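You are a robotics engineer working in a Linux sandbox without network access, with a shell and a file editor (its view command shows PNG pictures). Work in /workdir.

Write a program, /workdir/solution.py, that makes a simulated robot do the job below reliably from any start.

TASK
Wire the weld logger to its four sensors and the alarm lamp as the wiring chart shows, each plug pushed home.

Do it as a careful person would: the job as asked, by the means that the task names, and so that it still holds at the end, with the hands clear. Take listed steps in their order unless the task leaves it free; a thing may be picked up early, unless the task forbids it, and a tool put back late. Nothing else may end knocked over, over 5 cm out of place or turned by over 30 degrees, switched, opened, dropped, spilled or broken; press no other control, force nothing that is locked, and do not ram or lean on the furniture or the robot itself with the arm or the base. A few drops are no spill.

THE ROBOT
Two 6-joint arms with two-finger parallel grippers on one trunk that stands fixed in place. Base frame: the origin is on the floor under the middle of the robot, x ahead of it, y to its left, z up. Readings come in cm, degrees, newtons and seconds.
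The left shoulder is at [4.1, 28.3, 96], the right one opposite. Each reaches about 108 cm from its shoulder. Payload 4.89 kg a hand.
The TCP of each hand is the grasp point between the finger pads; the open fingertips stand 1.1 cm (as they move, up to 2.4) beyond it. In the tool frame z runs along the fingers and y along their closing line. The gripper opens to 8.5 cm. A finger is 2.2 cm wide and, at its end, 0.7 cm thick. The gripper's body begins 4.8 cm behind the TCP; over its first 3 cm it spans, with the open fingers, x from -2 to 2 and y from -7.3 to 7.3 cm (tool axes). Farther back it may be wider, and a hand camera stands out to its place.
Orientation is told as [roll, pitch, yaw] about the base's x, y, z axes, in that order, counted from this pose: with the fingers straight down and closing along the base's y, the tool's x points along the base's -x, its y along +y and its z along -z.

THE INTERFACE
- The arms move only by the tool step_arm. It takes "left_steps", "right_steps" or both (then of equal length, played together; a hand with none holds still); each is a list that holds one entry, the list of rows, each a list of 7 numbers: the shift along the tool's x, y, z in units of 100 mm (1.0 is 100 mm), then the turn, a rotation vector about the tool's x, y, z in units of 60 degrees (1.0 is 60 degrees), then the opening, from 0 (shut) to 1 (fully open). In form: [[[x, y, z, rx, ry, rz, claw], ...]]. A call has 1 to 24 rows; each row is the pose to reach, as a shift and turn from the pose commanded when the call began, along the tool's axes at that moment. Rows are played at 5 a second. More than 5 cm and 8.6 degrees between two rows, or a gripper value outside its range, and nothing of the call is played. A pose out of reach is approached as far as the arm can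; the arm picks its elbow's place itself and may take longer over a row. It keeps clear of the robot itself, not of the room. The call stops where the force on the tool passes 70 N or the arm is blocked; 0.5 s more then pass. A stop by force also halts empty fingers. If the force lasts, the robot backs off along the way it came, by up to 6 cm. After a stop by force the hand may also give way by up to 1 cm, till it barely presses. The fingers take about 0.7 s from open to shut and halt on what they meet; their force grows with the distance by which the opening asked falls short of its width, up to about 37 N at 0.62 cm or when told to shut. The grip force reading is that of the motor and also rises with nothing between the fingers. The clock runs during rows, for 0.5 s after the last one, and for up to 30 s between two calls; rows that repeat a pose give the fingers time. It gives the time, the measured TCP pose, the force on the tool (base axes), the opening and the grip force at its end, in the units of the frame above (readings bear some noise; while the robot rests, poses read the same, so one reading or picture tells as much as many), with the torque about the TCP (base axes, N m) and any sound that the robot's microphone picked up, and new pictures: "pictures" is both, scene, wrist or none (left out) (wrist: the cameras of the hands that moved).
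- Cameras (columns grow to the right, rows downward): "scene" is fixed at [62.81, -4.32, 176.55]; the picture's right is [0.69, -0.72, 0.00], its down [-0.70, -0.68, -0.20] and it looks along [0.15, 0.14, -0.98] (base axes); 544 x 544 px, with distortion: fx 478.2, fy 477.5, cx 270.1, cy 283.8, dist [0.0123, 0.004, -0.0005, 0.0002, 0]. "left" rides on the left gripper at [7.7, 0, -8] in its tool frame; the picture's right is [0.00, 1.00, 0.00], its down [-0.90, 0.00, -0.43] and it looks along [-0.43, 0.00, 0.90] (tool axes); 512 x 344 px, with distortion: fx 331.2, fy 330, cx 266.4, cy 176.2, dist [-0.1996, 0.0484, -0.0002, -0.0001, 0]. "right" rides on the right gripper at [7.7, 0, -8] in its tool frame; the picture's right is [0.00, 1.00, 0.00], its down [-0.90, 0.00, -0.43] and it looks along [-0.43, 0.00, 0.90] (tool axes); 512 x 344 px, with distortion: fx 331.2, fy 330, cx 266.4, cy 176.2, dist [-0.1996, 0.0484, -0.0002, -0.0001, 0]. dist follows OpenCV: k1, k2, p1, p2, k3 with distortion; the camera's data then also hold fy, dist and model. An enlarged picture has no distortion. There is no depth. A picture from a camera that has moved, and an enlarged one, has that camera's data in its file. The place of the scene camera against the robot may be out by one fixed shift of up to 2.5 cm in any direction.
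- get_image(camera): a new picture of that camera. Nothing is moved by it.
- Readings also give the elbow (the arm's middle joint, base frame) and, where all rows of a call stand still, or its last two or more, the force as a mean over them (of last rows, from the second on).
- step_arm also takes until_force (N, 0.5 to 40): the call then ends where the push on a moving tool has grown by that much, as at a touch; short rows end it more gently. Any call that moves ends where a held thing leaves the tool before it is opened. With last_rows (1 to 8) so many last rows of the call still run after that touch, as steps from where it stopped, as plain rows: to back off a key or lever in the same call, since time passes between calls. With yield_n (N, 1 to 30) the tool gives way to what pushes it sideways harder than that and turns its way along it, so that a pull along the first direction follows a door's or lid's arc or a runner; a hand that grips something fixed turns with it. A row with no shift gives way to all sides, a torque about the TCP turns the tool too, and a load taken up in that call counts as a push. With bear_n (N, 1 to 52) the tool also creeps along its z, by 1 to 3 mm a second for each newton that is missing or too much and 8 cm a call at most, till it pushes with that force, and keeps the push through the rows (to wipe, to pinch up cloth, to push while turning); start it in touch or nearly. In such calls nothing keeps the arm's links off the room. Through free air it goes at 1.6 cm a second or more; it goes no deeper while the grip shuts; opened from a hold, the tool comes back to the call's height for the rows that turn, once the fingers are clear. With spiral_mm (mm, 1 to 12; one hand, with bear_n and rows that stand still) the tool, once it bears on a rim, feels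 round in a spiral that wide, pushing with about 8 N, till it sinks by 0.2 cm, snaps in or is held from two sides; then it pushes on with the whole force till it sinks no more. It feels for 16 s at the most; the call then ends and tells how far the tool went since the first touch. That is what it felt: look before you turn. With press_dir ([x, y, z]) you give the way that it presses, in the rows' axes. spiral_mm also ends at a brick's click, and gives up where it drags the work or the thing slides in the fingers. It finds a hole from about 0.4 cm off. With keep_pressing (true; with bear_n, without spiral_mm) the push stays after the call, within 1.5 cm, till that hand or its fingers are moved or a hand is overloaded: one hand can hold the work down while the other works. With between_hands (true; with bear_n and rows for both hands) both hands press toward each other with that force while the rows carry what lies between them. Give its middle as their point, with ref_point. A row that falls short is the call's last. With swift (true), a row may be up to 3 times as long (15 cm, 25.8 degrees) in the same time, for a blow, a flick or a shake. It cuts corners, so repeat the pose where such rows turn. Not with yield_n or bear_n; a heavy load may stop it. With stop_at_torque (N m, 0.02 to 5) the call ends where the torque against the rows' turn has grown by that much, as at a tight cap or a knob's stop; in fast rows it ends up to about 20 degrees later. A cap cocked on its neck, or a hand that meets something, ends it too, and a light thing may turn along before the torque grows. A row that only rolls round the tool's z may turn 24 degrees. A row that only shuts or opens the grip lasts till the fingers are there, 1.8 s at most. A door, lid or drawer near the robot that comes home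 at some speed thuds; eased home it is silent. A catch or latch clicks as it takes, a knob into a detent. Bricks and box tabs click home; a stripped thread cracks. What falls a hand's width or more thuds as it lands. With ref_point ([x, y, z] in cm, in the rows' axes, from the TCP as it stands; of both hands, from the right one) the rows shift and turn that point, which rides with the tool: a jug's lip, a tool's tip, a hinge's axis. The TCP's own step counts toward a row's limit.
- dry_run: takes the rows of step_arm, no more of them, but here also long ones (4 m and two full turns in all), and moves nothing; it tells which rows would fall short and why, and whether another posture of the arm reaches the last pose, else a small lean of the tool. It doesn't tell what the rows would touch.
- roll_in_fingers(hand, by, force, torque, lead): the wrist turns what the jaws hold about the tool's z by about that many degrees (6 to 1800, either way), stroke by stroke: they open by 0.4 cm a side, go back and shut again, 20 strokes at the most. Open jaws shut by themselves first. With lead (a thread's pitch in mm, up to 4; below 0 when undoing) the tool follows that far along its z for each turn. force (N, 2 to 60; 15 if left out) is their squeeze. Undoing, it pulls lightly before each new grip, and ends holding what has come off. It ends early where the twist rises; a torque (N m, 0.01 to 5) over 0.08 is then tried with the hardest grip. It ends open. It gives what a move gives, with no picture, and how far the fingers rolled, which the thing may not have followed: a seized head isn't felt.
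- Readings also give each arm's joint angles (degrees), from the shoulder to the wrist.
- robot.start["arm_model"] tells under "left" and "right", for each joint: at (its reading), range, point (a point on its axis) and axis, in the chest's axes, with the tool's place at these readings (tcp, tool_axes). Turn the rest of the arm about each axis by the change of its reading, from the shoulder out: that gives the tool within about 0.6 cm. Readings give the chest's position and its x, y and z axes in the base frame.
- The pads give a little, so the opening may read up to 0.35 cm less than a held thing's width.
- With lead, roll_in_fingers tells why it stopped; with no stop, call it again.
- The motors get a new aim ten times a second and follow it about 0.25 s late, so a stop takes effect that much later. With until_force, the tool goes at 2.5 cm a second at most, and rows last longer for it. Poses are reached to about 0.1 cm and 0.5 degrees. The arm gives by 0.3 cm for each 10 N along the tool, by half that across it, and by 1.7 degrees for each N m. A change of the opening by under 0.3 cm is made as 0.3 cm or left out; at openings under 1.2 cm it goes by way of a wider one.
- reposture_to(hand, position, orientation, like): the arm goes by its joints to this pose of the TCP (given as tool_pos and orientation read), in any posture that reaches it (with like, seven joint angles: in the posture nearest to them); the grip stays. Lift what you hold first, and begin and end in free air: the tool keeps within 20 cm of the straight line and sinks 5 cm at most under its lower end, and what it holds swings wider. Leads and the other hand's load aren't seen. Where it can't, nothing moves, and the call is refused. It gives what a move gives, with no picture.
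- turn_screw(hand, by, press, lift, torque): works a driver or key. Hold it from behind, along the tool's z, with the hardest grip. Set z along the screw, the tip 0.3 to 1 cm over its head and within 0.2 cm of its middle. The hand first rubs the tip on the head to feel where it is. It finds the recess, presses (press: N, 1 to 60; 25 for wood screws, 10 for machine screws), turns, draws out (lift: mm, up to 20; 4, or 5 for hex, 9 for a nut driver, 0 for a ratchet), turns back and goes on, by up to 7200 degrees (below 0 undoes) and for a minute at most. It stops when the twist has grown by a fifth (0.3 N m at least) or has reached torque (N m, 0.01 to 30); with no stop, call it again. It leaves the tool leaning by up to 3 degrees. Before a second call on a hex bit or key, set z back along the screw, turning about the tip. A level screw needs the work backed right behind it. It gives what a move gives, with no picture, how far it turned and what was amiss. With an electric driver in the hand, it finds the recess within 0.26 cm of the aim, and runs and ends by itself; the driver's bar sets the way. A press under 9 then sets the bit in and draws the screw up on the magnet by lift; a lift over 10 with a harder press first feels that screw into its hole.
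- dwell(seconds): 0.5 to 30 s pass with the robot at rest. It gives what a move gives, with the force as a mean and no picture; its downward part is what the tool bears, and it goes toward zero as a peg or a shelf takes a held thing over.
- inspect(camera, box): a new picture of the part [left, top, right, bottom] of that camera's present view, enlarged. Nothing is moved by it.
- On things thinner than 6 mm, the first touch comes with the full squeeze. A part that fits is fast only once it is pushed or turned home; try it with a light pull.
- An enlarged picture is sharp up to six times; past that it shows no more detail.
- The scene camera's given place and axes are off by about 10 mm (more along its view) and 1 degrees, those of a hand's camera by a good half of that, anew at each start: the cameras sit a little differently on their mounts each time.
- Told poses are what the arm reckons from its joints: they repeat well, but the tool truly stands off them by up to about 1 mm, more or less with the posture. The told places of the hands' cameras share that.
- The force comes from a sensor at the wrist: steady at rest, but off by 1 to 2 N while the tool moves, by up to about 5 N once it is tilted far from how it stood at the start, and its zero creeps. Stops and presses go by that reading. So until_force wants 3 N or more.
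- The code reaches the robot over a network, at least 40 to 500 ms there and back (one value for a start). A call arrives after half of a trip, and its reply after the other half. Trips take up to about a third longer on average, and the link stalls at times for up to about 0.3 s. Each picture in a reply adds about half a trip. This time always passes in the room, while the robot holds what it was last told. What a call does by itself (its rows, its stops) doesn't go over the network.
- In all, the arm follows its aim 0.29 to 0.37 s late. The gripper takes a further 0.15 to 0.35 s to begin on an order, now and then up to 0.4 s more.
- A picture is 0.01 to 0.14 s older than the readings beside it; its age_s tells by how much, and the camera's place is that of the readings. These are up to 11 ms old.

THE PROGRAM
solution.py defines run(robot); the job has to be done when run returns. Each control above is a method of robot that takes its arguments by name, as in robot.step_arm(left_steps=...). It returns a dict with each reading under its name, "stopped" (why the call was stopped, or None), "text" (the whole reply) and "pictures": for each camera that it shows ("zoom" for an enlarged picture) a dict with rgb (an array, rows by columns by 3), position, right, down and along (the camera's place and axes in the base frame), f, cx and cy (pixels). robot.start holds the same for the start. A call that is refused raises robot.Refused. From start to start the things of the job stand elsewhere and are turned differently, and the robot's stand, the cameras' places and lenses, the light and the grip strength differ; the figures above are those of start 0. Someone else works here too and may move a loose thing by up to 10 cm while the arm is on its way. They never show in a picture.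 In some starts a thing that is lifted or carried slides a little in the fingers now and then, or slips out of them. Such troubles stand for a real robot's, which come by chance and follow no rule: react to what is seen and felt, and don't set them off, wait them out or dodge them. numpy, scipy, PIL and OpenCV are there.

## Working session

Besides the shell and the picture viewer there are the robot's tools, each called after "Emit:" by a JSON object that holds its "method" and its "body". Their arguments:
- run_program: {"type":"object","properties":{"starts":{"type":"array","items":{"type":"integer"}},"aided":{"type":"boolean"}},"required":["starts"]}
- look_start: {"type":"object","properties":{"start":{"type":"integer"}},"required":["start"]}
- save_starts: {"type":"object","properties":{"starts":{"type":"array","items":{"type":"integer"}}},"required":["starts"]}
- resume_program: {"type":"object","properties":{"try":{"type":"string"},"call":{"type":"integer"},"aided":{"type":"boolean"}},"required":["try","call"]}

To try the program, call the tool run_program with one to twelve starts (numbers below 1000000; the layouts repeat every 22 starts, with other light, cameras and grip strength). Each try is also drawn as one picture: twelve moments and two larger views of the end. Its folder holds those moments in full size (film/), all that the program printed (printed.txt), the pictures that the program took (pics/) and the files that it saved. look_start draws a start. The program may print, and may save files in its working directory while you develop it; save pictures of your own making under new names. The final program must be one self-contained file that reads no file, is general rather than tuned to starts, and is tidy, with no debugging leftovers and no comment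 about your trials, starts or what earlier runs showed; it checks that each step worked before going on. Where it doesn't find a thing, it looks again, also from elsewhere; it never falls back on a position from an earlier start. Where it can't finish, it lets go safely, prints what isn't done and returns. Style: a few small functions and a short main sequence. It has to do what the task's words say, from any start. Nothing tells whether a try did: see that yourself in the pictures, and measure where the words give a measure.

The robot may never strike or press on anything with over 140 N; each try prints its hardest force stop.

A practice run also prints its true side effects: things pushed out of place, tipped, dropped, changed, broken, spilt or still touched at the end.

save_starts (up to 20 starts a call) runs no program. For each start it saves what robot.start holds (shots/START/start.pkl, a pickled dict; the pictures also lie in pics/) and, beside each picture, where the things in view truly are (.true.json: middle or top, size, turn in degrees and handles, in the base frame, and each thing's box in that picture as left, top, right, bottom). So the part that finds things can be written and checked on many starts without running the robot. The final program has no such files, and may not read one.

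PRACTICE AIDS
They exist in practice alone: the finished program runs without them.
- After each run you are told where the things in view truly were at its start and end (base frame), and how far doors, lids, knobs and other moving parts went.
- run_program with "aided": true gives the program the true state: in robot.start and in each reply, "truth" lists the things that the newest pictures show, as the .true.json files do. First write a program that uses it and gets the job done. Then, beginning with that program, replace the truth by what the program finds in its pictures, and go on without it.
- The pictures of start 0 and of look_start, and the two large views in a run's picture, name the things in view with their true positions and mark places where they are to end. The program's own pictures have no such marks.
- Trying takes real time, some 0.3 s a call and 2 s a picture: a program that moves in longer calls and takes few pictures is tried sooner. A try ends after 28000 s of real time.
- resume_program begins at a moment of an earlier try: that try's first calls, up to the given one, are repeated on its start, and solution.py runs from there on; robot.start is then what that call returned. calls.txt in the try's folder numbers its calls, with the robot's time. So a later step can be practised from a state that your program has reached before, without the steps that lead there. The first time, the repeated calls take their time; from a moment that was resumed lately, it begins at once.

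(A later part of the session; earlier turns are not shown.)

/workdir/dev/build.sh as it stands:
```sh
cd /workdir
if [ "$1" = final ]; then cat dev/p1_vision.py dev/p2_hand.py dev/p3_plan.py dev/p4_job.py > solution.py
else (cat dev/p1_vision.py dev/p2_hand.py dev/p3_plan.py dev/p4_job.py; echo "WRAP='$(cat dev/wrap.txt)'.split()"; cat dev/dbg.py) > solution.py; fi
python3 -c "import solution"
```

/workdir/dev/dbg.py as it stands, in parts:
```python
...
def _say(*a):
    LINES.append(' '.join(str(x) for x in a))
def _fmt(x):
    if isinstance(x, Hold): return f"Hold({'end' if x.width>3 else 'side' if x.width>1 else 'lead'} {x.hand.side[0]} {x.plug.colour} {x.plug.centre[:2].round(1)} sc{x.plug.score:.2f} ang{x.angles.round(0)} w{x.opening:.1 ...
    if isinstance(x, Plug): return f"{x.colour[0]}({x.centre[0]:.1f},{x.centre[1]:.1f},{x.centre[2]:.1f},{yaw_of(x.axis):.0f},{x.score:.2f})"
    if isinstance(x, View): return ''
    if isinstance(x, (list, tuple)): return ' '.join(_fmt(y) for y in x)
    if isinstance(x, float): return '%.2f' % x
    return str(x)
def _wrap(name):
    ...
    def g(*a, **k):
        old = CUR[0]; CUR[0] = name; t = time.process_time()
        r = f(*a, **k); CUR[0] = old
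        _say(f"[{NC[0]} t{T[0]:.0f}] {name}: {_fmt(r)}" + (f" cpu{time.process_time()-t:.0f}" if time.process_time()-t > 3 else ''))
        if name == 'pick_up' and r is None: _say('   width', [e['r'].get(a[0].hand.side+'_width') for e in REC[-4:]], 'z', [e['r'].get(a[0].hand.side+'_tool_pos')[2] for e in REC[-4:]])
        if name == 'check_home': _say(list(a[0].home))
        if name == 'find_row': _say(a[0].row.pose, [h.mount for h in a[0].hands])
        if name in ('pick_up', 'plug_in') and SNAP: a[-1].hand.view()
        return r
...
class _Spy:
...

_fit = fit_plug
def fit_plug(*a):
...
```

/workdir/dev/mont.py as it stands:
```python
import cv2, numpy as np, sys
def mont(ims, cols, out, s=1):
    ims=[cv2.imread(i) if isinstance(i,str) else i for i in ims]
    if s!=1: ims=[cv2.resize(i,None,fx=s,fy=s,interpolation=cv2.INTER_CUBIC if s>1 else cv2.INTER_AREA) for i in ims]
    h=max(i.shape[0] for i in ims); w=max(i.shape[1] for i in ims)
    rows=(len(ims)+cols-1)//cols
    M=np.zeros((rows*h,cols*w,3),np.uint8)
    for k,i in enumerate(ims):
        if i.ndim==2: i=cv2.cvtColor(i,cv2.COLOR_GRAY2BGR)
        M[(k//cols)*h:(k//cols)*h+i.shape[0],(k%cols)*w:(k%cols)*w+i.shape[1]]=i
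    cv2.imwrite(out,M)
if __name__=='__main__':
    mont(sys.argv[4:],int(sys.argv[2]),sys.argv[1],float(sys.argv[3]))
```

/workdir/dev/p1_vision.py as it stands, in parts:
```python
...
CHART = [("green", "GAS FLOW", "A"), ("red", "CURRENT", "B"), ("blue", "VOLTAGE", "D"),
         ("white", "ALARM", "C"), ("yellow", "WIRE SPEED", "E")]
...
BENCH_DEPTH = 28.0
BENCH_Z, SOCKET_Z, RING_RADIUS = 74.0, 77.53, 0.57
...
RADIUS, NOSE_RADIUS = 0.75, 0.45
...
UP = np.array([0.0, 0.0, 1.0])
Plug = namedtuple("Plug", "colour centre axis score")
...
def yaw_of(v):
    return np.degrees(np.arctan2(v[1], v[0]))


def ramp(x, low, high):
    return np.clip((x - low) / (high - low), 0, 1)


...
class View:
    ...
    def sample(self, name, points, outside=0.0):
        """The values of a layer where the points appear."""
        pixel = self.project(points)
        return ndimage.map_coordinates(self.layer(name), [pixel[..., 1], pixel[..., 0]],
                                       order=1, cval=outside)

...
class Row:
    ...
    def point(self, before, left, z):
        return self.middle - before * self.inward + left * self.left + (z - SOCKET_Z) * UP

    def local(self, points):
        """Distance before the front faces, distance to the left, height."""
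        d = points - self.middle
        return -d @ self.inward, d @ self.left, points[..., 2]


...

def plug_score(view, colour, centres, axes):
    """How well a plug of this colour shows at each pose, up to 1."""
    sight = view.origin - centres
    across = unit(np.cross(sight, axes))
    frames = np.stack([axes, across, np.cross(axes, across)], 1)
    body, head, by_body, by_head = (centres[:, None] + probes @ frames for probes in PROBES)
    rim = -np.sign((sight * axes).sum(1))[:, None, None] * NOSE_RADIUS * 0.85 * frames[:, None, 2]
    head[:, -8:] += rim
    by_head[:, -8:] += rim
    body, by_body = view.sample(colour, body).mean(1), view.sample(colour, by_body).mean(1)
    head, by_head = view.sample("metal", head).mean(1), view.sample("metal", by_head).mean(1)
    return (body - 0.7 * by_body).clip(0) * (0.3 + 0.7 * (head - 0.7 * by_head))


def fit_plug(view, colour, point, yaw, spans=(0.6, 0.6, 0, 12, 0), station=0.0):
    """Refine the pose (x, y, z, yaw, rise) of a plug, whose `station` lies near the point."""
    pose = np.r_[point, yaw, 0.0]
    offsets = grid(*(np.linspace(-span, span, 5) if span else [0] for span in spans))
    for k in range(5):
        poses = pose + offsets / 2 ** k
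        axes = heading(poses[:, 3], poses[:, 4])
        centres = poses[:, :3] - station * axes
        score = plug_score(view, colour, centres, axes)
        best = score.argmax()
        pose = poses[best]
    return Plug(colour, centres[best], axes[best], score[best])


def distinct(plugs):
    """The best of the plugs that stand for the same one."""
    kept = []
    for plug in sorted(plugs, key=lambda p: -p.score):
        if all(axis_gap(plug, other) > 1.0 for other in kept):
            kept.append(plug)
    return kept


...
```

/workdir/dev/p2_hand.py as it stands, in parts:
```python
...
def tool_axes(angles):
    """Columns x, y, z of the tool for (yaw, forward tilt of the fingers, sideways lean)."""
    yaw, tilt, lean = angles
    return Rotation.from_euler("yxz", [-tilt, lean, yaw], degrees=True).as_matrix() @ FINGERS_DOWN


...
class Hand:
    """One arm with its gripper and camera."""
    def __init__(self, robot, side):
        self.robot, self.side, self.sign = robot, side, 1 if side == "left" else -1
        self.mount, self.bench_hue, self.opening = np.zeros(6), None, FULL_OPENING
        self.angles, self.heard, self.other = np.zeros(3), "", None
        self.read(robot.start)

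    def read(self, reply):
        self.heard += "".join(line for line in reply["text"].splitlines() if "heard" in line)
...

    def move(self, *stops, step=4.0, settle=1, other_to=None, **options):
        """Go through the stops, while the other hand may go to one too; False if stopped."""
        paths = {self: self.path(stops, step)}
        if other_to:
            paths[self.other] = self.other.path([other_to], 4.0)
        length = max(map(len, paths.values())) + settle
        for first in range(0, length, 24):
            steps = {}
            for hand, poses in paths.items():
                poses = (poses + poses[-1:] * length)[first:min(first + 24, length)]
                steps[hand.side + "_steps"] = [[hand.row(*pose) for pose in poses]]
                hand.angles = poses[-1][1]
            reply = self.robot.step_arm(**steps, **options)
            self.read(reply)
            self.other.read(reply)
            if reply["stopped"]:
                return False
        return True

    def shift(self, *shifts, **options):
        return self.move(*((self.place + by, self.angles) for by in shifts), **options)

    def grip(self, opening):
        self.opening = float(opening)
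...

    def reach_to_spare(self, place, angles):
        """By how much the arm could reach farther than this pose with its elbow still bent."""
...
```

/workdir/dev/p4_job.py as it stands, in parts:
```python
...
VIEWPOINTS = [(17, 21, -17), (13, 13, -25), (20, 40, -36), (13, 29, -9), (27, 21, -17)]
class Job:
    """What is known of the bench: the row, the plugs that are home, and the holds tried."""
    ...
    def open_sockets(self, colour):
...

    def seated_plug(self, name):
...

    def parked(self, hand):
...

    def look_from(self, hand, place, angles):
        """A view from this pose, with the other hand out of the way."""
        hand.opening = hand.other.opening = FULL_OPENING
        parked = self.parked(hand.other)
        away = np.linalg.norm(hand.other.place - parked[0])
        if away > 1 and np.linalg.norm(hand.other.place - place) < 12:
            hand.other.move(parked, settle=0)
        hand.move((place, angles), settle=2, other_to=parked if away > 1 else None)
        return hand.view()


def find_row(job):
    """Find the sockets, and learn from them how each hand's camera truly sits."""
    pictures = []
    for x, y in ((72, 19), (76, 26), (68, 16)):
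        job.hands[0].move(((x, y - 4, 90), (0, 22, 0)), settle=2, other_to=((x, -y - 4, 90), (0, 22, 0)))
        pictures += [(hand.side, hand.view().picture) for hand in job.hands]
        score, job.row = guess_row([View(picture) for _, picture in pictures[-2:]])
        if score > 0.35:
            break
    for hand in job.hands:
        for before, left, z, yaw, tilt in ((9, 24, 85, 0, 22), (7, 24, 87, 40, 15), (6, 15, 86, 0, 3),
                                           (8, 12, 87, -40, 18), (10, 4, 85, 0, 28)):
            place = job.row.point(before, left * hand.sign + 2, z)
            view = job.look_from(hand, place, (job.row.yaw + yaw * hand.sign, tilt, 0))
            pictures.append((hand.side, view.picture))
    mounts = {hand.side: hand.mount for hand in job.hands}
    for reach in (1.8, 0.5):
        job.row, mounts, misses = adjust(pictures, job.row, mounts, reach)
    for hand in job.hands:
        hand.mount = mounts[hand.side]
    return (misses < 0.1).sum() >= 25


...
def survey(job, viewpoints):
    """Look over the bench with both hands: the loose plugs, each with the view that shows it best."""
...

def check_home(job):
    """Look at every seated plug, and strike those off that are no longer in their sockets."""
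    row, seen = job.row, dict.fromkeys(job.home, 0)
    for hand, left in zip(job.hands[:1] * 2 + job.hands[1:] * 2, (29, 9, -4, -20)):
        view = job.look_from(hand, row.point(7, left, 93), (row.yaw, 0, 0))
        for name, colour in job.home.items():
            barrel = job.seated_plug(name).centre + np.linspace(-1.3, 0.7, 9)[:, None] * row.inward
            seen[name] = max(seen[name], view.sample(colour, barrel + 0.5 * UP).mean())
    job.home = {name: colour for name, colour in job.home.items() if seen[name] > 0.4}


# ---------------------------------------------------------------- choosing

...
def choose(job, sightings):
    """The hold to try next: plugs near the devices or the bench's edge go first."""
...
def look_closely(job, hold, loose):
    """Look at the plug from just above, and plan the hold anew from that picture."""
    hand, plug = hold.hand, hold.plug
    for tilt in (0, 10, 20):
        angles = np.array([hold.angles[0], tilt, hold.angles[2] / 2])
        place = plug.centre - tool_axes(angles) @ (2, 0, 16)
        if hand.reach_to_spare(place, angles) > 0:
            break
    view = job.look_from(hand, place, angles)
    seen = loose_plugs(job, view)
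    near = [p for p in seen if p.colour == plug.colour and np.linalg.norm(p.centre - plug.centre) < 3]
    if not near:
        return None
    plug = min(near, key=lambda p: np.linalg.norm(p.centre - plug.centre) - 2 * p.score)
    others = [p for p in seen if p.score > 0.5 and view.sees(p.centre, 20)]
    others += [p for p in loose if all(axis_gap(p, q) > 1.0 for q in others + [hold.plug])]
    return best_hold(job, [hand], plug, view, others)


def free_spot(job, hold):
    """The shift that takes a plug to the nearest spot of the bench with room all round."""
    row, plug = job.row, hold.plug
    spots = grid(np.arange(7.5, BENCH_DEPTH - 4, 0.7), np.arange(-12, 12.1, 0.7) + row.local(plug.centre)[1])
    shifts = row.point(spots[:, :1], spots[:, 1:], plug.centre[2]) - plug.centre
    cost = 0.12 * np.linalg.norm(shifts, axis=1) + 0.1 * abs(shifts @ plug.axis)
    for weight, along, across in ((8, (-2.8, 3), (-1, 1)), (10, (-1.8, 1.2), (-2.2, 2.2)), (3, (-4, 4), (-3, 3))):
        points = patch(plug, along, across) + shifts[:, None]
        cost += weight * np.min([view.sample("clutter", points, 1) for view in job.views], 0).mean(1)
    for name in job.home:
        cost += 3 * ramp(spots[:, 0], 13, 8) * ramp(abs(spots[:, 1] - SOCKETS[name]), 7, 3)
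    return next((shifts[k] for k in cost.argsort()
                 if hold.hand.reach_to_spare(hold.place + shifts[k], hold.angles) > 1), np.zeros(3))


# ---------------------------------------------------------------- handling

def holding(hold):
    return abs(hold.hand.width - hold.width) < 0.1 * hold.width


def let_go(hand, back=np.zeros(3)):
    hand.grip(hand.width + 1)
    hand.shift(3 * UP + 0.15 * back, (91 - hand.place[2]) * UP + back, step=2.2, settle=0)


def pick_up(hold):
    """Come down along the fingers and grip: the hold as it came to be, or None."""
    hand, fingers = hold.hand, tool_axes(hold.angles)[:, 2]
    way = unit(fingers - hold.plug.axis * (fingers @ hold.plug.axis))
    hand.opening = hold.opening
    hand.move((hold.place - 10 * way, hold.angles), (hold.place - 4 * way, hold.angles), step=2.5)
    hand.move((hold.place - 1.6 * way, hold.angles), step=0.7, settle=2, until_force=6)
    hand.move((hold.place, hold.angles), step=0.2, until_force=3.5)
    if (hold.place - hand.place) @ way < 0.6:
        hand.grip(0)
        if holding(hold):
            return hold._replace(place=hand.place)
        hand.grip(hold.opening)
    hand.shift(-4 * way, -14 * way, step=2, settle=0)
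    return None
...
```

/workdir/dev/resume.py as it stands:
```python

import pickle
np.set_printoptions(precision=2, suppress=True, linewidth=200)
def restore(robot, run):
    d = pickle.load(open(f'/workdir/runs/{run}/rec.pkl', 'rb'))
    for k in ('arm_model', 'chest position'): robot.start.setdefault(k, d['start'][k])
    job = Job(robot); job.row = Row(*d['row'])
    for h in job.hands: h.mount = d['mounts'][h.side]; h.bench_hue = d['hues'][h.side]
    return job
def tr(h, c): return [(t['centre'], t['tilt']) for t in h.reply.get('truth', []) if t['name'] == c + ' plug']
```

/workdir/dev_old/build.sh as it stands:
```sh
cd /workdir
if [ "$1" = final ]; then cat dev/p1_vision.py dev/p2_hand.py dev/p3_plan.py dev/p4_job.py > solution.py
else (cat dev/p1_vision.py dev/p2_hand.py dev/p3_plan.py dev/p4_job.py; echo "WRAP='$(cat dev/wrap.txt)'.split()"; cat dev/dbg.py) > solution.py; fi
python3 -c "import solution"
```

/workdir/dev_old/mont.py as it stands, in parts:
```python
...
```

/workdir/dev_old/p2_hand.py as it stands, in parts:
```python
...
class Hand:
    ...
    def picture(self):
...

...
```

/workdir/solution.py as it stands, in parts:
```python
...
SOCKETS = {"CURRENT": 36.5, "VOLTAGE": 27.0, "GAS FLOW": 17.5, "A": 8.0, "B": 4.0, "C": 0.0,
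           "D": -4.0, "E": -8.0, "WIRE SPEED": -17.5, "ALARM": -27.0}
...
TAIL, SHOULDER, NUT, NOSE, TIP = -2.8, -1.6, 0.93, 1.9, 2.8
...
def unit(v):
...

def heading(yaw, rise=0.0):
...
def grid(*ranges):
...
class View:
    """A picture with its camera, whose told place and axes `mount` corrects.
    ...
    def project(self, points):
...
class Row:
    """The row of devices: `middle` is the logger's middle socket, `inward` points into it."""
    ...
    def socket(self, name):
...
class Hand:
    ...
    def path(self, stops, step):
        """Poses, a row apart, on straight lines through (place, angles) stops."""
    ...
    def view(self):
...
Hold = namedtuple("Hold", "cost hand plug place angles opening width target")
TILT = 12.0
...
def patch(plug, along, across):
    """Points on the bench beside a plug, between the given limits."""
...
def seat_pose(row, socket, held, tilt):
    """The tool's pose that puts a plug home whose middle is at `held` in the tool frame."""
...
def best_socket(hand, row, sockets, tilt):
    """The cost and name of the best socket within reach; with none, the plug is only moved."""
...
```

View /workdir/v/a.png

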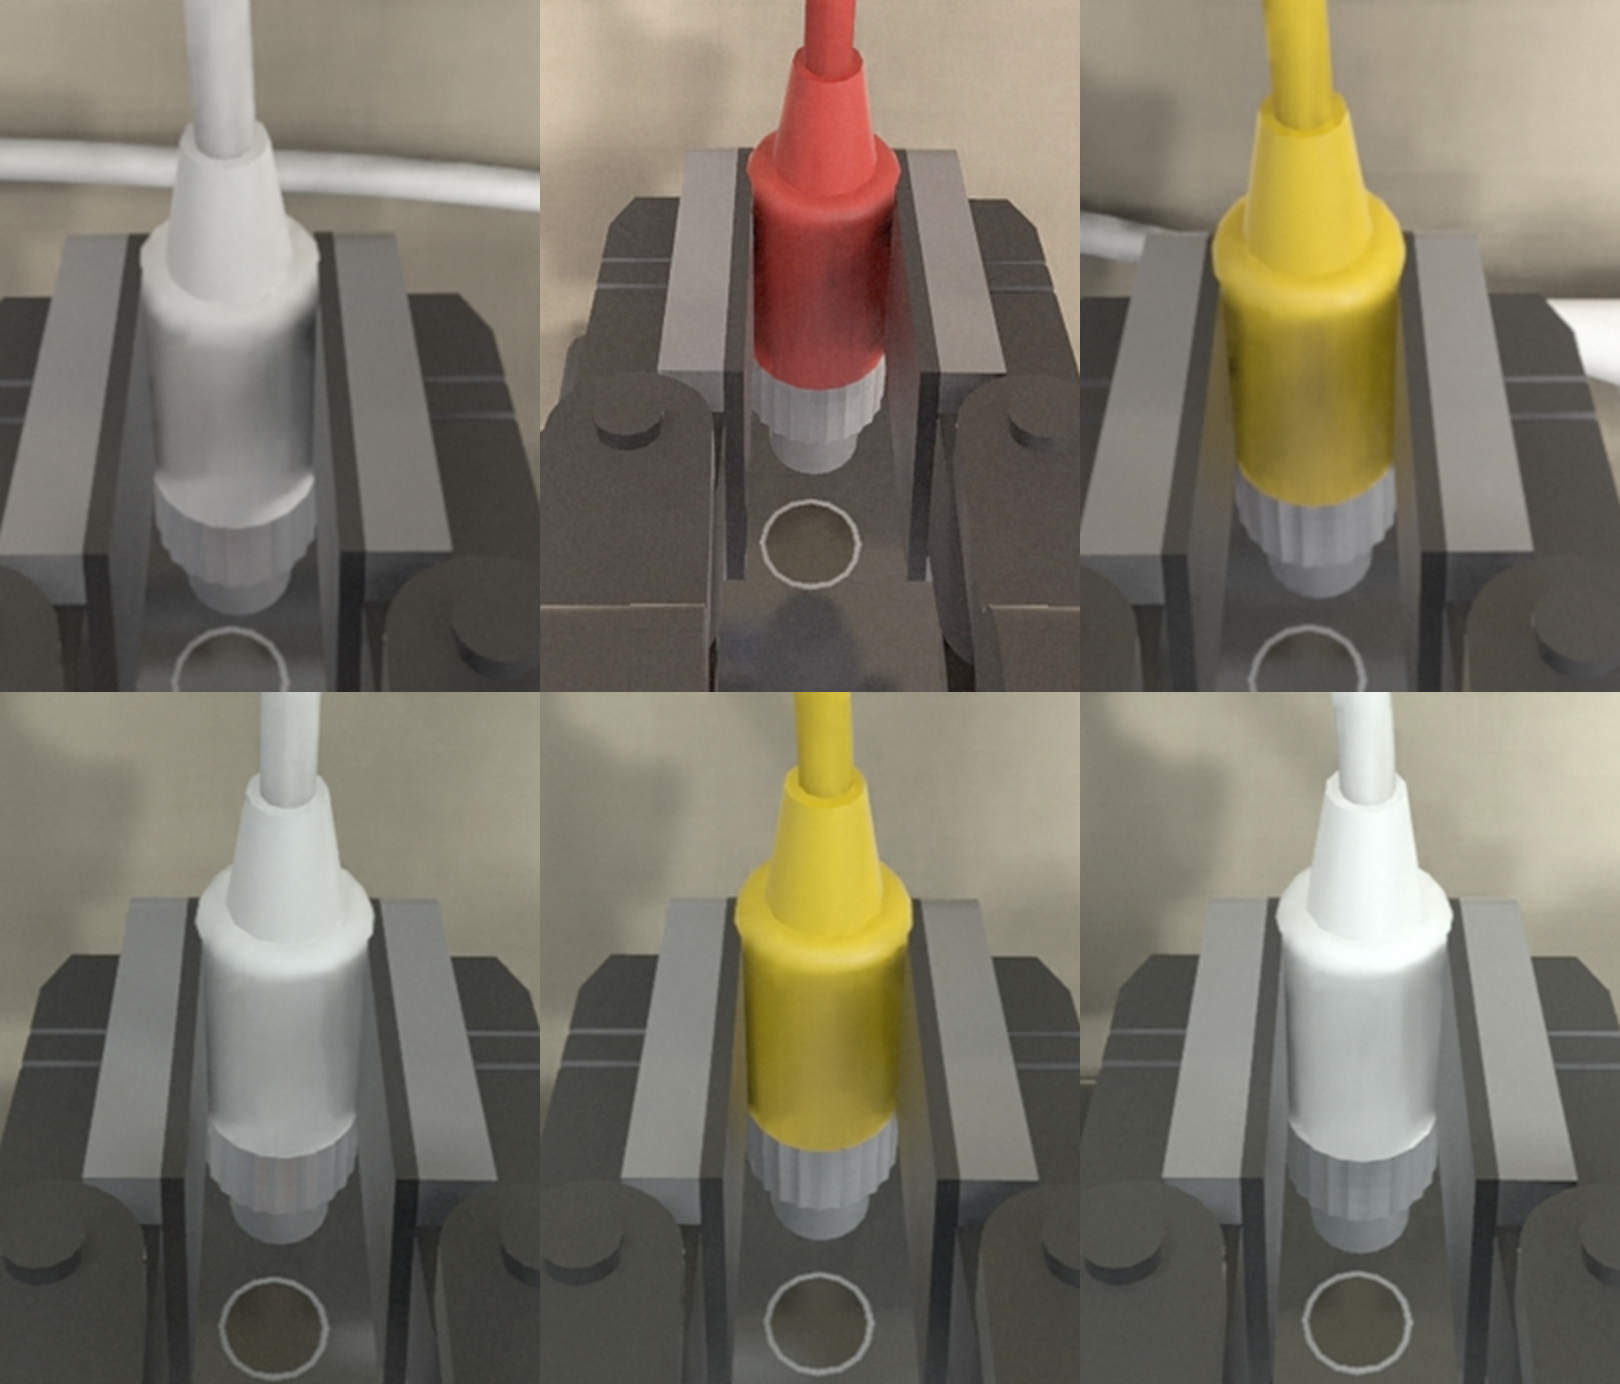

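```bash
cd /workdir && cat > dev/t_edge.py <<'E'
import pickle,sys,cv2,numpy as np,time
sys.path.insert(0,'/workdir/dev'); sys.path.insert(0,'/workdir')
from solution import *
import solution as S
from mont import mont
def rim(station, radius, low, high):
    a = np.radians(np.linspace(low, high, 7))
    return np.c_[np.full(7, station), radius * np.sin(a), radius * np.cos(a)]
def flank(s0,r0,s1,r1): return np.linspace((s0,r0,0),(s1,r1,0),7)
P=dict(tail=(-2.8,.31),boot=(.33,.42),shoulder=(-1.5,.75),barrel=(.73,.73),nut=(.93,.73),front=(1.9,.76),tip=(2.7,.45))
def feats(P):
    return dict(tail=rim(*P['tail'],80,130),boot=flank(-2.7,P['boot'][0],-2.1,P['boot'][1]),shoulder=rim(*P['shoulder'],85,125),barrel=flank(-1.2,P['barrel'][0],.8,P['barrel'][1]),
      nut=rim(*P['nut'],5,65),front=rim(*P['front'],5,75),tip=rim(*P['tip'],5,75))
def lines(P,keys=None):
    f=feats(P); L=np.array([f[k] for k in keys or f]); return np.concatenate([L,L*(1,-1,1)])
def outline_score(view,centres,axes,L,blur):
    across = unit(np.cross(view.origin - centres, axes))
    frames = np.stack([axes, across, np.cross(axes, across)], 1)
    px = view.project(centres[:,None,None] + L @ frames[:,None])
    n = unit(np.gradient(px,axis=2))[...,::-1]*(1,-1)*blur
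    im=cv2.GaussianBlur(np.log(view.picture['rgb']+np.float32(15)),(0,0),blur*.7)
    a,b=(cv2.remap(im,(px+k*n).reshape(len(px),-1,2).astype(np.float32),None,cv2.INTER_LINEAR,borderMode=cv2.BORDER_REPLICATE) for k in(-1,1))
    return np.sqrt(np.linalg.norm(a-b,axis=2)).mean(1)
DATA=[]
for run in ('008_start0','008_start4'):
    d=pickle.load(open(f'/workdir/runs/{run}/rec.pkl','rb')); row=Row(*d['row'])
    for i,e in enumerate(d['rec']):
        if e['call']=='inspect':
            v=View(e['r']['pictures']['zoom'],np.zeros(6)); side=e['side']
            full=d['rec'][i-1]['r']['pictures'][side]; vf=View(full,d['mounts'][side])
            v.origin=vf.origin; v.axes=vf.axes
            name=min(SOCKETS,key=lambda n:abs(row.socket(n)[1]-v.origin[1]))
            c=row.socket(name)-(NOSE+3)*row.inward
            DATA.append((v,c,row,np.array(full['along'])-np.array(e['r']['pictures']['zoom']['along']),vf))
def fit(v,c,row,L):
    ray=unit(c-v.origin); perp=np.cross(ray,row.left); B=np.array([perp,ray,row.left])
    pose=np.zeros(4); spans=np.array([1.2,1.2,.15,18])
    for cnt,blur in (((25,9,3,9),.07),((7,7,5,7),.04),((7,7,5,7),.025),((5,5,5,5),.025)):
        g=pose+grid(*(np.linspace(-s,s,n) for s,n in zip(spans,cnt)))
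        sc=outline_score(v,c+g[:,:3]@B,heading(row.yaw,g[:,3]),L,blur*v.focal[0]/12)
        pose=g[sc.argmax()]; spans=spans*3/(np.array(cnt)-1)
    return c+pose[:3]@B,pose[3],sc.max()
if __name__=='__main__':
    for it in range(3):
        fits=[]; t=time.time()
        for v,c,row,da,vf in DATA:
            f=fit(v,c,row,lines(P)); fits.append(f)
            if it in(0,2): print((f[0]+TIP*heading(row.yaw,f[1])-c-TIP*row.inward).round(2),(f[0]-c).round(2),round(f[1],1),round(f[2],3),da.round(3))
        print(time.time()-t)
        # recentre the fits on the nominal mean, then tune each feature
        mc=np.mean([f[0]-D[1] for f,D in zip(fits,DATA)],0)*(1,0,1); mr=np.mean([f[1] for f in fits])
        for k in P:
            best=max((np.mean([outline_score(D[0],(f[0]-mc)[None],heading(D[2].yaw,[f[1]-mr]),lines({**P,k:q},[k]),.025*D[0].focal[0]/12) for f,D in zip(fits,DATA)]),q) for q in [(P[k][0]+a*(.25 if k in('boot','barrel') else 1),P[k][1]+b) for a in np.arange(-.12,.121,.03) for b in np.arange(-.03,.031,.01)])
            P[k]=tuple(np.round(best[1],3)); print(k,P[k],round(best[0],3),end='; ')
        print()
E
python3 dev/t_edge.py 2>&1 | sed 's/np.float64//g'
```

```text
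[ 0.34  0.14 -0.07] [ 0.34  0.14 -0.18] 2.2 0.584 [0. 0. 0.]
[ 0.39  0.01 -0.15] [ 0.4   0.01 -0.26] 2.2 0.707 [0. 0. 0.]
[ 0.22  0.14 -0.18] [ 0.23  0.14 -0.34] 3.4 0.604 [-0. -0. -0.]
[ 0.62  0.11 -0.3 ] [ 0.63  0.11 -0.51] 4.2 0.649 [0. 0. 0.]
[ 0.36  0.14 -0.16] [ 0.37  0.14 -0.38] 4.5 0.581 [0. 0. 0.]
[ 0.74  0.04 -0.22] [ 0.74  0.04 -0.36] 2.8 0.604 [-0.  0.  0.]
[ 0.45  0.08 -0.14] [ 0.45  0.08 -0.31] 3.4 0.698 [0. 0. 0.]
[ 0.39  0.13 -0.3 ] [ 0.4   0.13 -0.46] 3.4 0.539 [-0.  0. -0.]
[ 0.2   0.   -0.17] [ 0.21  0.   -0.34] 3.4 0.624 [-0.  0. -0.]
[-0.02  0.    0.15] [-0.02  0.   -0.02] 3.4 0.686 [0. 0. 0.]
[ 0.23  0.03 -0.08] [ 0.24  0.03 -0.24] 3.4 0.63 [0. 0. 0.]
[ 0.08  0.   -0.17] [ 0.09  0.   -0.33] 3.4 0.662 [0. 0. 0.]
[ 0.35 -0.09 -0.15] [ 0.35 -0.09 -0.31] 3.4 0.622 [-0.  0.  0.]
[ 0.41 -0.06 -0.21] [ 0.42 -0.06 -0.38] 3.4 0.679 [ 0. -0.  0.]
[ 0.19  0.   -0.13] [ 0.19  0.   -0.24] 2.2 0.74 [0. 0. 0.]
[ 0.23  0.01 -0.1 ] [ 0.24  0.01 -0.36] 5.3 0.676 [0. 0. 0.]
2.0139853954315186
tail ((-2.86), (0.31)) 0.71; boot ((0.322), (0.42)) 0.648; shoulder ((-1.53), (0.72)) 0.736; barrel ((0.708), (0.7)) 0.632; nut ((0.9), (0.7)) 0.703; front ((1.78), (0.73)) 0.558; tip ((2.7), (0.48)) 0.737; 
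2.1718873977661133
tail ((-2.86), (0.31)) 0.706; boot ((0.322), (0.42)) 0.638; shoulder ((-1.5), (0.73)) 0.745; barrel ((0.715), (0.68)) 0.622; nut ((0.9), (0.71)) 0.728; front ((1.75), (0.74)) 0.587; tip ((2.64), (0.51)) 0.771; 
[ 0.18  0.15 -0.02] [ 0.18  0.15 -0.02] 0.0 0.63 [0. 0. 0.]
[ 0.23  0.01 -0.08] [ 0.23  0.01 -0.08] 0.0 0.769 [0. 0. 0.]
[-0.06  0.15 -0.06] [-0.06  0.15 -0.05] -0.3 0.663 [-0. -0. -0.]
[ 0.25  0.03 -0.09] [ 0.25  0.03 -0.09] 0.0 0.68 [0. 0. 0.]
[ 0.1   0.15 -0.06] [ 0.1   0.15 -0.11] 1.1 0.62 [0. 0. 0.]
[ 0.37  0.07 -0.03] [ 0.37  0.07 -0.02] -0.3 0.606 [-0.  0.  0.]
[0.12 0.07 0.02] [0.12 0.07 0.02] 0.0 0.697 [0. 0. 0.]
[-0.2   0.04  0.02] [-0.2   0.04  0.06] -0.8 0.609 [-0.  0. -0.]
[-0.12 -0.   -0.03] [-0.12 -0.   -0.03] 0.0 0.673 [-0.  0. -0.]
[-0.2  -0.    0.21] [-0.2  -0.    0.17] 0.8 0.748 [0. 0. 0.]
[ 0.09  0.03 -0.02] [ 0.09  0.03 -0.07] 1.1 0.665 [0. 0. 0.]
[-0.33 -0.    0.02] [-0.33 -0.    0.08] -1.1 0.702 [0. 0. 0.]
[ 0.01 -0.09 -0.01] [ 0.01 -0.09 -0.01] 0.0 0.662 [-0.  0.  0.]
[ 0.03 -0.06 -0.04] [ 0.03 -0.06 -0.02] -0.3 0.702 [ 0. -0.  0.]
[-0.15 -0.   -0.  ] [-0.15 -0.    0.05] -1.1 0.796 [0. 0. 0.]
[-0.16 -0.    0.09] [-0.16 -0.    0.04] 1.1 0.741 [0. 0. 0.]
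2.2412734031677246
tail ((-2.86), (0.31)) 0.706; boot ((0.322), (0.42)) 0.64; shoulder ((-1.5), (0.73)) 0.743; barrel ((0.708), (0.68)) 0.626; nut ((0.9), (0.71)) 0.73; front ((1.75), (0.74)) 0.587; tip ((2.67), (0.49)) 0.77; 
```

```bash
cd /workdir && python3 - <<'E'
s=open('dev/p1_vision.py').read()
a=s.index('def fit_plug'); b=s.index('def distinct')
s=s[:a]+'''def fit_plug(view, colour, centre, yaw):
    """Refine the place and heading of a plug that lies on the bench."""
    pose, steps = np.r_[centre, yaw], np.linspace(-1, 1, 5)
    for k in range(5):
        poses = pose + grid(0.6 * steps, 0.6 * steps, [0], 12 * steps) / 2 ** k
        score = plug_score(view, colour, poses[:, :3], heading(poses[:, 3]))
        pose = poses[score.argmax()]
    return Plug(colour, pose[:3], heading(pose[3]), score.max())


'''+s[b:]
s+='''

def plug_outline():
    """Lines (along, across, toward the camera) that show as edges from behind and above a plug."""
    def rim(station, radius, low, high):
        angle = np.radians(np.linspace(low, high, 7))
        return np.c_[np.full(7, station), radius * np.sin(angle), radius * np.cos(angle)]

    half = np.array([rim(-2.86, 0.31, 80, 130), np.linspace((-2.7, 0.32, 0), (-2.1, 0.42, 0), 7),
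                     rim(-1.5, 0.73, 85, 125), np.linspace((-1.2, 0.71, 0), (0.8, 0.69, 0), 7),
                     rim(0.9, 0.71, 5, 65), rim(1.75, 0.74, 5, 75), rim(2.66, 0.5, 5, 75)])
    return np.concatenate([half, half * (1, -1, 1)])


OUTLINE = plug_outline()


def fit_outline(view, guess, directions, spans, counts):
    """Move a plug along three directions, and raise its tip, till its outline lies on edges."""
    pose, spans = np.zeros(4), np.array(spans, float)
    scale = view.focal[0] / np.linalg.norm(guess.centre - view.origin)
    for blur in (0.07, 0.04, 0.025, 0.025):
        poses = pose + grid(*(np.linspace(-span, span, count) for span, count in zip(spans, counts)))
        centres, axes = guess.centre + poses[:, :3] @ directions, heading(yaw_of(guess.axis), poses[:, 3])
        pixels = view.project(centres[:, None, None] + OUTLINE @ facing(view, centres, axes)[:, None])
        normals = unit(np.gradient(pixels, axis=2))[..., ::-1] * (1, -1) * blur * scale
        image = cv2.GaussianBlur(np.log(view.picture["rgb"] + np.float32(15)), (0, 0), 0.7 * blur * scale)
        inner, outer = (cv2.remap(image, np.float32(pixels + k * normals).reshape(len(poses), -1, 2), None,
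                                  cv2.INTER_LINEAR, borderMode=cv2.BORDER_REPLICATE) for k in (-1, 1))
        score = np.sqrt(np.linalg.norm(inner - outer, axis=2)).mean(1)
        best = score.argmax()
        pose, spans, counts = poses[best], spans * 2.4 / np.array(counts), (7, 7, 5, 7)
    return Plug(guess.colour, centres[best], axes[best], score[best])
'''
s=s.replace('''def plug_score(view, colour, centres, axes):
    """How well a plug of this colour shows at each pose, up to 1."""
    sight = view.origin - centres
    across = unit(np.cross(sight, axes))
    frames = np.stack([axes, across, np.cross(axes, across)], 1)
''','''def facing(view, centres, axes):
    """For each plug the directions along it, across it, and toward the camera."""
    across = unit(np.cross(view.origin - centres, axes))
    return np.stack([axes, across, np.cross(axes, across)], 1)


def plug_score(view, colour, centres, axes):
    """How well a plug of this colour shows at each pose, up to 1."""
    sight, frames = view.origin - centres, facing(view, centres, axes)
''')
open('dev/p1_vision.py','w').write(s)

s=open('dev/p2_hand.py').read()
s=s.replace('''        self.read(robot.start)
''','''        self.read(robot.start)
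        self.first_pose = self.place, self.axes
''')
a=s.index('    def move('); b=s.index('    def shift(')
s=s[:a]+'''    def move(self, *stops, step=4.0, settle=1, other_to=None, **options):
        """Go through the stops, while the other hand may go to one too; False if stopped."""
        paths = {self: self.path(stops, step)}
        if other_to:
            paths[self.other] = self.other.path([other_to], 4.0)
        length = max(map(len, paths.values())) + settle
        for first in range(0, length, 24):
            steps = {}
            for hand, poses in paths.items():
                poses = (poses + poses[-1:] * length)[first:min(first + 24, length)]
                steps[hand.side + "_steps"] = [[hand.row(*pose) for pose in poses]]
                hand.angles = poses[-1][1]
            try:
                reply = self.robot.step_arm(**steps, **options)
            except self.robot.Refused:  # the arm fell behind its path
                reply = {**self.robot.dwell(seconds=0.5), "stopped": True}
            self.read(reply)
            self.other.read(reply)
            if reply["stopped"]:
                return False
        return True

'''+s[b:]
s+='''
    def enlarged(self, point):
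        """An enlarged view round a point."""
        picture, (place, axes) = self.robot.start["pictures"][self.side], self.first_pose
        pixel = View(picture, self.mount).project(place + axes @ ((point - self.place) @ self.axes))
        size, half = np.array(picture["rgb"].shape[1::-1]), np.array([120, 90])
        pixel = np.clip(pixel, half, size - half).astype(int)
        reply = self.robot.inspect(camera=self.side, box=np.r_[pixel - half, pixel + half].tolist())
        return View(reply["pictures"]["zoom"], self.mount, self.bench_hue)
'''
open('dev/p2_hand.py','w').write(s)

s=open('dev/p4_job.py').read()
a=s.index('def check_home'); b=s.index('# ---------------------------------------------------------------- choosing')
s=s[:a]+'''def look_at_seats(job):
    """Strike off the plugs that have left their sockets; the names of those that stand out."""
    row, standing_out = job.row, []
    for hand, left, names in ((job.hands[0], 32, ("CURRENT", "VOLTAGE")), (job.hands[0], 12, ("GAS FLOW", "A")),
                              (job.hands[1], -2, "BCDE"), (job.hands[1], -22, ("WIRE SPEED", "ALARM"))):
        job.move_alone(hand, row.point(5, left, 89), (row.yaw, 8, 0))
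        for name in names:
            plug = job.seated_plug(name)
            view = hand.enlarged(plug.centre)
            seen = fit_outline(view, plug, np.array([-row.inward, row.left, UP]), (0.6, 0.2, 0, 0), (25, 9, 1, 1))
            barrel = seen.centre + 0.5 * UP + np.linspace(-1.3, 0.7, 9)[:, None] * row.inward
            if view.sample(plug.colour.replace("white", "grey"), barrel).mean() < 0.3:
                del job.home[name]
            elif (plug.centre - seen.centre) @ row.inward > 0.14:
                standing_out.append((hand, name))
    return standing_out


'''+s[b:]
s=s.replace('''    def look_from(self, hand, place, angles):
        """A view from this pose, with the other hand out of the way."""
''','''    def move_alone(self, hand, place, angles):
        """Bring an open hand to a pose, and the other one out of its way."""
''').replace('''other_to=parked if away > 1 else None)
        return hand.view()
''','''other_to=parked if away > 1 else None)
''')
s=s.replace('''            view = job.look_from(hand, place, (job.row.yaw + yaw * hand.sign, tilt, 0))
            pictures.append((hand.side, view.picture))
''','''            job.move_alone(hand, place, (job.row.yaw + yaw * hand.sign, tilt, 0))
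            pictures.append((hand.side, hand.view().picture))
''').replace('''    view = job.look_from(hand, place, angles)
''','''    job.move_alone(hand, place, angles)
    view = hand.view()
''')
a=s.index('def free_spot')
s=s[:a]+'''def free_spot(job, hold):
    """The shift to the nearest spot with room all round, from where the plug can be plugged in."""
    row, plug = job.row, hold.plug
    spots = grid(np.arange(7.5, BENCH_DEPTH - 4, 0.7), np.arange(-24, 24.1, 0.7) + row.local(plug.centre)[1])
    shifts = row.point(spots[:, :1], spots[:, 1:], plug.centre[2]) - plug.centre
    cost = 0.12 * np.linalg.norm(shifts, axis=1) + 0.1 * abs(shifts @ plug.axis)
    for weight, along, across in ((8, (-2.8, 3), (-1, 1)), (10, (-1.8, 1.2), (-2.2, 2.2)), (3, (-4, 4), (-3, 3))):
        points = patch(plug, along, across) + shifts[:, None]
        cost += weight * np.max([view.sample("clutter", points) for view in job.views], 0).mean(1)
    for name in job.home:
        cost += 3 * ramp(spots[:, 0], 13, 8) * ramp(abs(spots[:, 1] - SOCKETS[name]), 7, 3)
    sockets = dict.fromkeys(job.open_sockets(plug.colour), 0)
    takers = [hand for hand in job.hands if best_socket(hand, row, sockets, TILT)[1]]
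    for shift in shifts[cost.argsort()]:
        above, angles = plug.centre + shift + 6 * UP, (yaw_of(plug.axis), TILT, 0)
        if (hold.hand.reach_to_spare(hold.place + shift + 4 * UP, hold.angles) > 0
                and any(hand.reach_to_spare(above, angles) > 1.5 for hand in takers)):
            return shift
    return np.zeros(3)


# ---------------------------------------------------------------- handling

def has_plug(hand):
    return hand.width > 0.7


def let_go(hand, back=np.zeros(3)):
    hand.grip(hand.width + 1)
    hand.shift(3 * UP + 0.15 * back, (91 - hand.place[2]) * UP + back, step=2.2, settle=0)


def take(hold):
    """Come down on the plug and grip it: the hold as it came to be, or None."""
    hand, fingers = hold.hand, tool_axes(hold.angles)[:, 2]
    way = unit(fingers - hold.plug.axis * (fingers @ hold.plug.axis))
    hand.opening = hold.opening
    hand.move((hold.place - 10 * way, hold.angles), (hold.place - 6 * way, hold.angles), step=2.5)
    if hand.move((hold.place - 1.6 * way, hold.angles), step=0.7, settle=2, until_force=4.5):
        hand.move((hold.place, hold.angles), step=0.2, until_force=3.5)
    if (hold.place - hand.place) @ way < 0.7:
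        hand.grip(0)
        if abs(hand.width - hold.width) < 0.1 * hold.width:
            return hold._replace(place=hand.place)
        hand.grip(hold.opening)
    hand.shift(-4 * way, -14 * way, step=2, settle=0)
    return None


def carry(job, hand, place, angles, height):
    """Take a plug over the leads and clear of the devices; False if it snags or slips out."""
    def clear_of_row(point):
        return np.r_[(point - job.row.inward * max(8 - job.row.local(point)[0], 0))[:2], BENCH_Z + height]

    stops = (clear_of_row(hand.place), hand.angles), (clear_of_row(place), angles), (place, angles)
    return hand.move(*stops, step=3, settle=2, until_force=5.5) and has_plug(hand)


def lay_down(job, hold, shift):
    """Put the held plug down as it lay, by `shift` from where it was taken."""
    hand, place = hold.hand, hold.place + shift
    if has_plug(hand):
        carry(job, hand, place + 1.5 * UP, hold.angles, max(6.5, hand.place[2] - BENCH_Z))
    if has_plug(hand):
        hand.shift((place[2] - hand.place[2]) * UP, step=0.3, until_force=3.5)
    let_go(hand)


def seen_in_hand(hand, guess, face):
    """The plug as it truly lies in the fingers; a tip that rests on the face tells its distance."""
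    view = hand.enlarged(guess.centre)
    sight, across = unit(guess.centre - view.origin), hand.axes[:, 1]
    directions = np.array([np.cross(sight, across), sight, across])
    seen = fit_outline(view, guess, directions, (1.6, 1.5, 0.15, 24), (33, 11, 3, 13))
    gap = (face - seen.centre - TIP * seen.axis) @ guess.axis
    return seen._replace(centre=seen.centre + sight * gap / (sight @ guess.axis) * (abs(gap) < 0.4))


def push_home(hand, row, place, angles):
    """Push the held plug straight in, firmly; True if it snaps home."""
    hand.heard = ""
    hand.move((place + 1.5 * row.inward, angles), step=0.16, settle=0, until_force=22)
    return "snap" in hand.heard and has_plug(hand)


def is_fast(hand, row):
    """Try the plug with a light pull; one that isn't home comes away."""
    return not hand.shift(-1.5 * row.inward, step=0.15, until_force=4.5) and has_plug(hand)


def plug_in(job, hold, held):
    """Bring the plug, held just before its socket, home; after a miss, see how it lies and aim anew."""
    hand, row, socket = hold.hand, job.row, job.row.socket(hold.target)
    tilt, missed = hold.angles[1], False
    for _ in range(4):
        guess = hold.plug._replace(centre=hand.place + hand.axes @ held, axis=row.inward)
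        seen = seen_in_hand(hand, guess, socket)
        if missed and is_fast(hand, row):
            return True
        off = seen.centre + TIP * seen.axis - guess.centre - TIP * guess.axis
        rise = np.degrees(np.arcsin(seen.axis[2]))
        if missed or abs(off[2]) > 0.25 or abs(rise) > 4 or np.linalg.norm(off) > 0.7:
            held, tilt = held + (seen.centre - guess.centre) @ hand.axes * (1, 0, 1), tilt - rise
        place, angles = seat_pose(row, hold.target, held, np.clip(tilt, -2, 35))
        if seen.score < 0.45 or not has_plug(hand) or not -8 < tilt < 40:
            return False
        hand.move((place - 1.7 * row.inward, angles), step=0.4, settle=2)
        if push_home(hand, row, place, angles):
            return True
        missed = True
    return is_fast(hand, row)


def wire(job, hold):
    """Take the held plug to its socket and plug it in, or else lay it down again."""
    hand, row = hold.hand, job.row
    held = (hold.plug.centre - hold.place) @ tool_axes(hold.angles) * (1, 0, 1)
    place, angles = seat_pose(row, hold.target, held, hold.angles[1])
    if not carry(job, hand, place - 2.6 * row.inward, angles, 9.5):
        lay_down(job, hold, 0)
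    elif plug_in(job, hold, held):
        job.home[hold.target] = hold.plug.colour
        let_go(hand, -4 * row.inward)
    else:
        lay_down(job, hold, free_spot(job, hold))


def press_again(job, hand, name):
    """Grip a plug that stands out of its socket, and push it home."""
    plug, row = job.seated_plug(name), job.row
    place, angles = seat_pose(row, name, np.array([-0.2, 0, 1.9]), TILT)
    job.move_alone(hand, place + 12 * UP, angles)
    if take(Hold(0, hand, plug, place - 0.3 * row.inward, angles, 2.7, 2 * RADIUS, name)):
        push_home(hand, row, place, angles)
        let_go(hand, -4 * row.inward)


def advance(job):
    """Find a loose plug and plug it in, or else move it to where it can be taken well."""
    for viewpoints in (VIEWPOINTS[:2], VIEWPOINTS[2:]):
        sightings = survey(job, viewpoints)
        if rough := choose(job, sightings):
            break
    else:
        return
    hold = look_closely(job, rough, [plug for plug, _ in sightings])
    job.tried.append(hold or rough)
    if hold and (hold := take(hold)):
        if hold.target:
            wire(job, hold)
        else:
            lay_down(job, hold, free_spot(job, hold))


def run(robot):
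    job, checks = Job(robot), 0
    for _ in range(26 if find_row(job) else 0):
        if len(job.home) < len(SOCKETS):
            advance(job)
            continue
        standing_out, checks = look_at_seats(job), checks + 1
        if len(job.home) == len(SOCKETS) and (not standing_out or checks > 2):
            break
        for hand, name in standing_out:
            press_again(job, hand, name)
    left, right = job.hands
    left.move(job.parked(left), other_to=job.parked(right))
    for name in SOCKETS:
        if name not in job.home:
            print("Not done: no plug is home in", name)
'''
open('dev/p4_job.py','w').write(s)
s=open('dev/dbg.py').read()
s=s[:s.index('_fit = fit_plug')]+'''_fit = fit_outline
def fit_outline(*a):
    r = _fit(*a); g = a[1]
    _say('   outline tip', r.centre + TIP * r.axis - g.centre - TIP * g.axis, 'rise %.1f sc %.2f' % (np.degrees(np.arcsin(r.axis[2])), r.score))
    return r
'''
s=s.replace("'pick_up'","'take'").replace("name == 'check_home'","name == 'look_at_seats'")
s=s.replace("    if isinstance(x, View): return ''","    if isinstance(x, (View, Hand)): return ''")
open('dev/dbg.py','w').write(s)
E
echo "find_row survey choose look_closely take carry free_spot lay_down is_fast plug_in look_at_seats press_again" > dev/wrap.txt; sh dev/build.sh
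cat > dev/sum.py <<'E'
import sys,re
for run in sys.argv[1:]:
    print('=====',run)
    L=open(f'/workdir/runs/{run}/log.txt').read().splitlines()
    full='-f' in sys.argv
    for l in L:
        if 'carry: True' in l or ' choose:' in l or 'free_spot' in l and False: continue
        if 'survey:' in l:
            ps=re.findall(r'(\w)\(([-\d.]+),([-\d.]+),[\d.]+,([-\d]+),([\d.]+)\)',l)
            print(l.split('survey')[0]+' '.join(f'{c}{float(x):.0f},{float(y):.0f}'+(f'?{s[1:]}' if float(s)<.3 else '') for c,x,y,a,s in ps)); continue
        if 'take: Hold' in l: continue
        if "heard: snap" in l or 'lay_down: None' in l or 'plug_in: True' in l: continue
        m=re.search(r'outline tip \[\s*(\S+)\s+(\S+)\s+([^\s\]]+)\s*\] rise (\S+) sc (\S+)',l)
        if m and 'seats' not in l and abs(float(m[3]))<.25 and abs(float(m[4]))<4 and float(m[5])>.55 and abs(float(m[3]))+abs(float(m[4]))>0: continue
        l=re.sub(r'stop=row (\d+) \(\w+ hand\): the force on the tool changed[^\[]*',r'F\1 ',l).replace('step_arm ','').replace('look_closely: Hold','  ')
        print(l[:170])
E
cat > dev/ex7.py <<'E'
def run(robot):
    robot=_Spy(robot)
    job=restore(robot,'011_start0'); job.home={n:c for c,*e in CHART for n in e}
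    d=pickle.load(open('/workdir/runs/011_start0/rec.pkl','rb'))['start']
    robot.start['pictures']=d['pictures']
    for h in job.hands:
        h0=Hand(type('R',(),dict(start=d)),h.side); h.first_pose=h0.first_pose
    out=look_at_seats(job)
    for h,n in out: press_again(job,h,n)
    if out: look_at_seats(job)
    print('\n'.join(LINES))
E
cat dev/resume.py dev/ex7.py >> solution.py
```

```text
(no output)
```

Emit:
{"method": "resume_program", "body": {"try": "011_start0", "call": 216}}

```text
start 0: the program ran to its end; ended at 566 s after 14 calls; force stops 0; side effects: none; picture: runs/012_start0/film.png
truly, at the start (base frame, cm): red lead middle [69.3, 17.2, 74.3]; red plug middle [68.7, 0.6, 74.7], turned 17.0 degrees; red plug middle [72.6, 1.0, 74.7], turned 18.0 degrees; blue lead middle [73.8, 30.1, 74.4]; blue plug middle [69.0, 14.4, 74.7], turned 164.0 degrees; blue plug middle [73.6, 13.2, 74.8], turned -151.0 degrees; green lead middle [76.8, 19.2, 74.4]; green plug middle [78.6, 2.6, 74.7], turned -172.0 degrees; green plug middle [82.4, 3.6, 74.7], turned -169.0 degrees; yellow lead middle [66.8, -25.2, 74.3]; yellow plug middle [66.3, -8.6, 74.7], turned 5.0 degrees; yellow plug middle [70.3, -9.0, 74.7], turned 59.0 degrees; white lead middle [81.6, -33.9, 74.3]; white plug middle [78.9, -17.5, 74.7], turned 37.0 degrees; white plug middle [82.9, -17.4, 74.7], turned 18.0 degrees
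truly, at the end (base frame, cm): red lead middle [70.2, 15.9, 75.5]; red plug middle [84.2, -0.5, 77.6], turned -94.0 degrees; red plug middle [84.2, 32.0, 77.6], turned -113.0 degrees; blue lead middle [69.8, 7.4, 75.5]; blue plug middle [84.2, -8.5, 77.6], turned -113.0 degrees; blue plug middle [84.2, 22.5, 77.5], turned -103.0 degrees; green lead middle [69.7, 12.7, 75.4]; green plug middle [84.2, 13.0, 77.6], turned -94.0 degrees; green plug middle [83.9, 3.7, 77.5], turned -111.0 degrees; yellow lead middle [68.0, -18.3, 75.3]; yellow plug middle [84.2, -12.5, 77.6], turned -72.0 degrees; yellow plug middle [84.2, -22.0, 77.6], turned -75.0 degrees; white lead middle [72.2, -18.5, 75.6]; white plug middle [84.2, -31.5, 77.6], turned -80.0 degrees; white plug middle [84.2, -4.5, 77.6], turned 71.0 degrees
   outline tip [0.18 0.03 0.  ] rise 0.0 sc 0.57
   outline tip [0.13 0.07 0.  ] rise 0.0 sc 0.56
   outline tip [0.21 0.03 0.  ] rise 0.0 sc 0.51
   outline tip [0.65 0.28 0.  ] rise 0.0 sc 0.38
   outline tip [0.21 0.03 0.  ] rise 0.0 sc 0.52
   outline tip [0.16 0.01 0.  ] rise 0.0 sc 0.64
   outline tip [0.17 0.07 0.  ] rise 0.0 sc 0.57
   outline tip [0.19 0.03 0.  ] rise 0.0 sc 0.52
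   outline tip [0.18 0.04 0.  ] rise 0.0 sc 0.50
   outline tip [0.19 0.05 0.  ] rise 0.0 sc 0.50
[14 t565] look_at_seats: 
['GAS FLOW', 'A', 'CURRENT', 'B', 'VOLTAGE', 'D', 'ALARM', 'C', 'WIRE SPEED', 'E']
```

```bash
cd /workdir && python3 - <<'E'
s=open('dev/p4_job.py').read()
s=s.replace('''the names of those that stand out."""
    row, standing_out = job.row, []''','''those that sit unlike the rest."""
    row, offsets = job.row, {}''')
s=s.replace('''            elif (plug.centre - seen.centre) @ row.inward > 0.14:
                standing_out.append((hand, name))
    return standing_out
''','''            else:
                offsets[hand, name] = seen.centre - plug.centre
    usual = np.median(list(offsets.values()) or [0], 0)
    return [seat for seat, offset in offsets.items() if np.linalg.norm(offset - usual) > 0.14]
''')
open('dev/p4_job.py','w').write(s)
E
sh dev/build.sh; cat dev/resume.py dev/ex7.py >> solution.py
```

```text
(no output)
```

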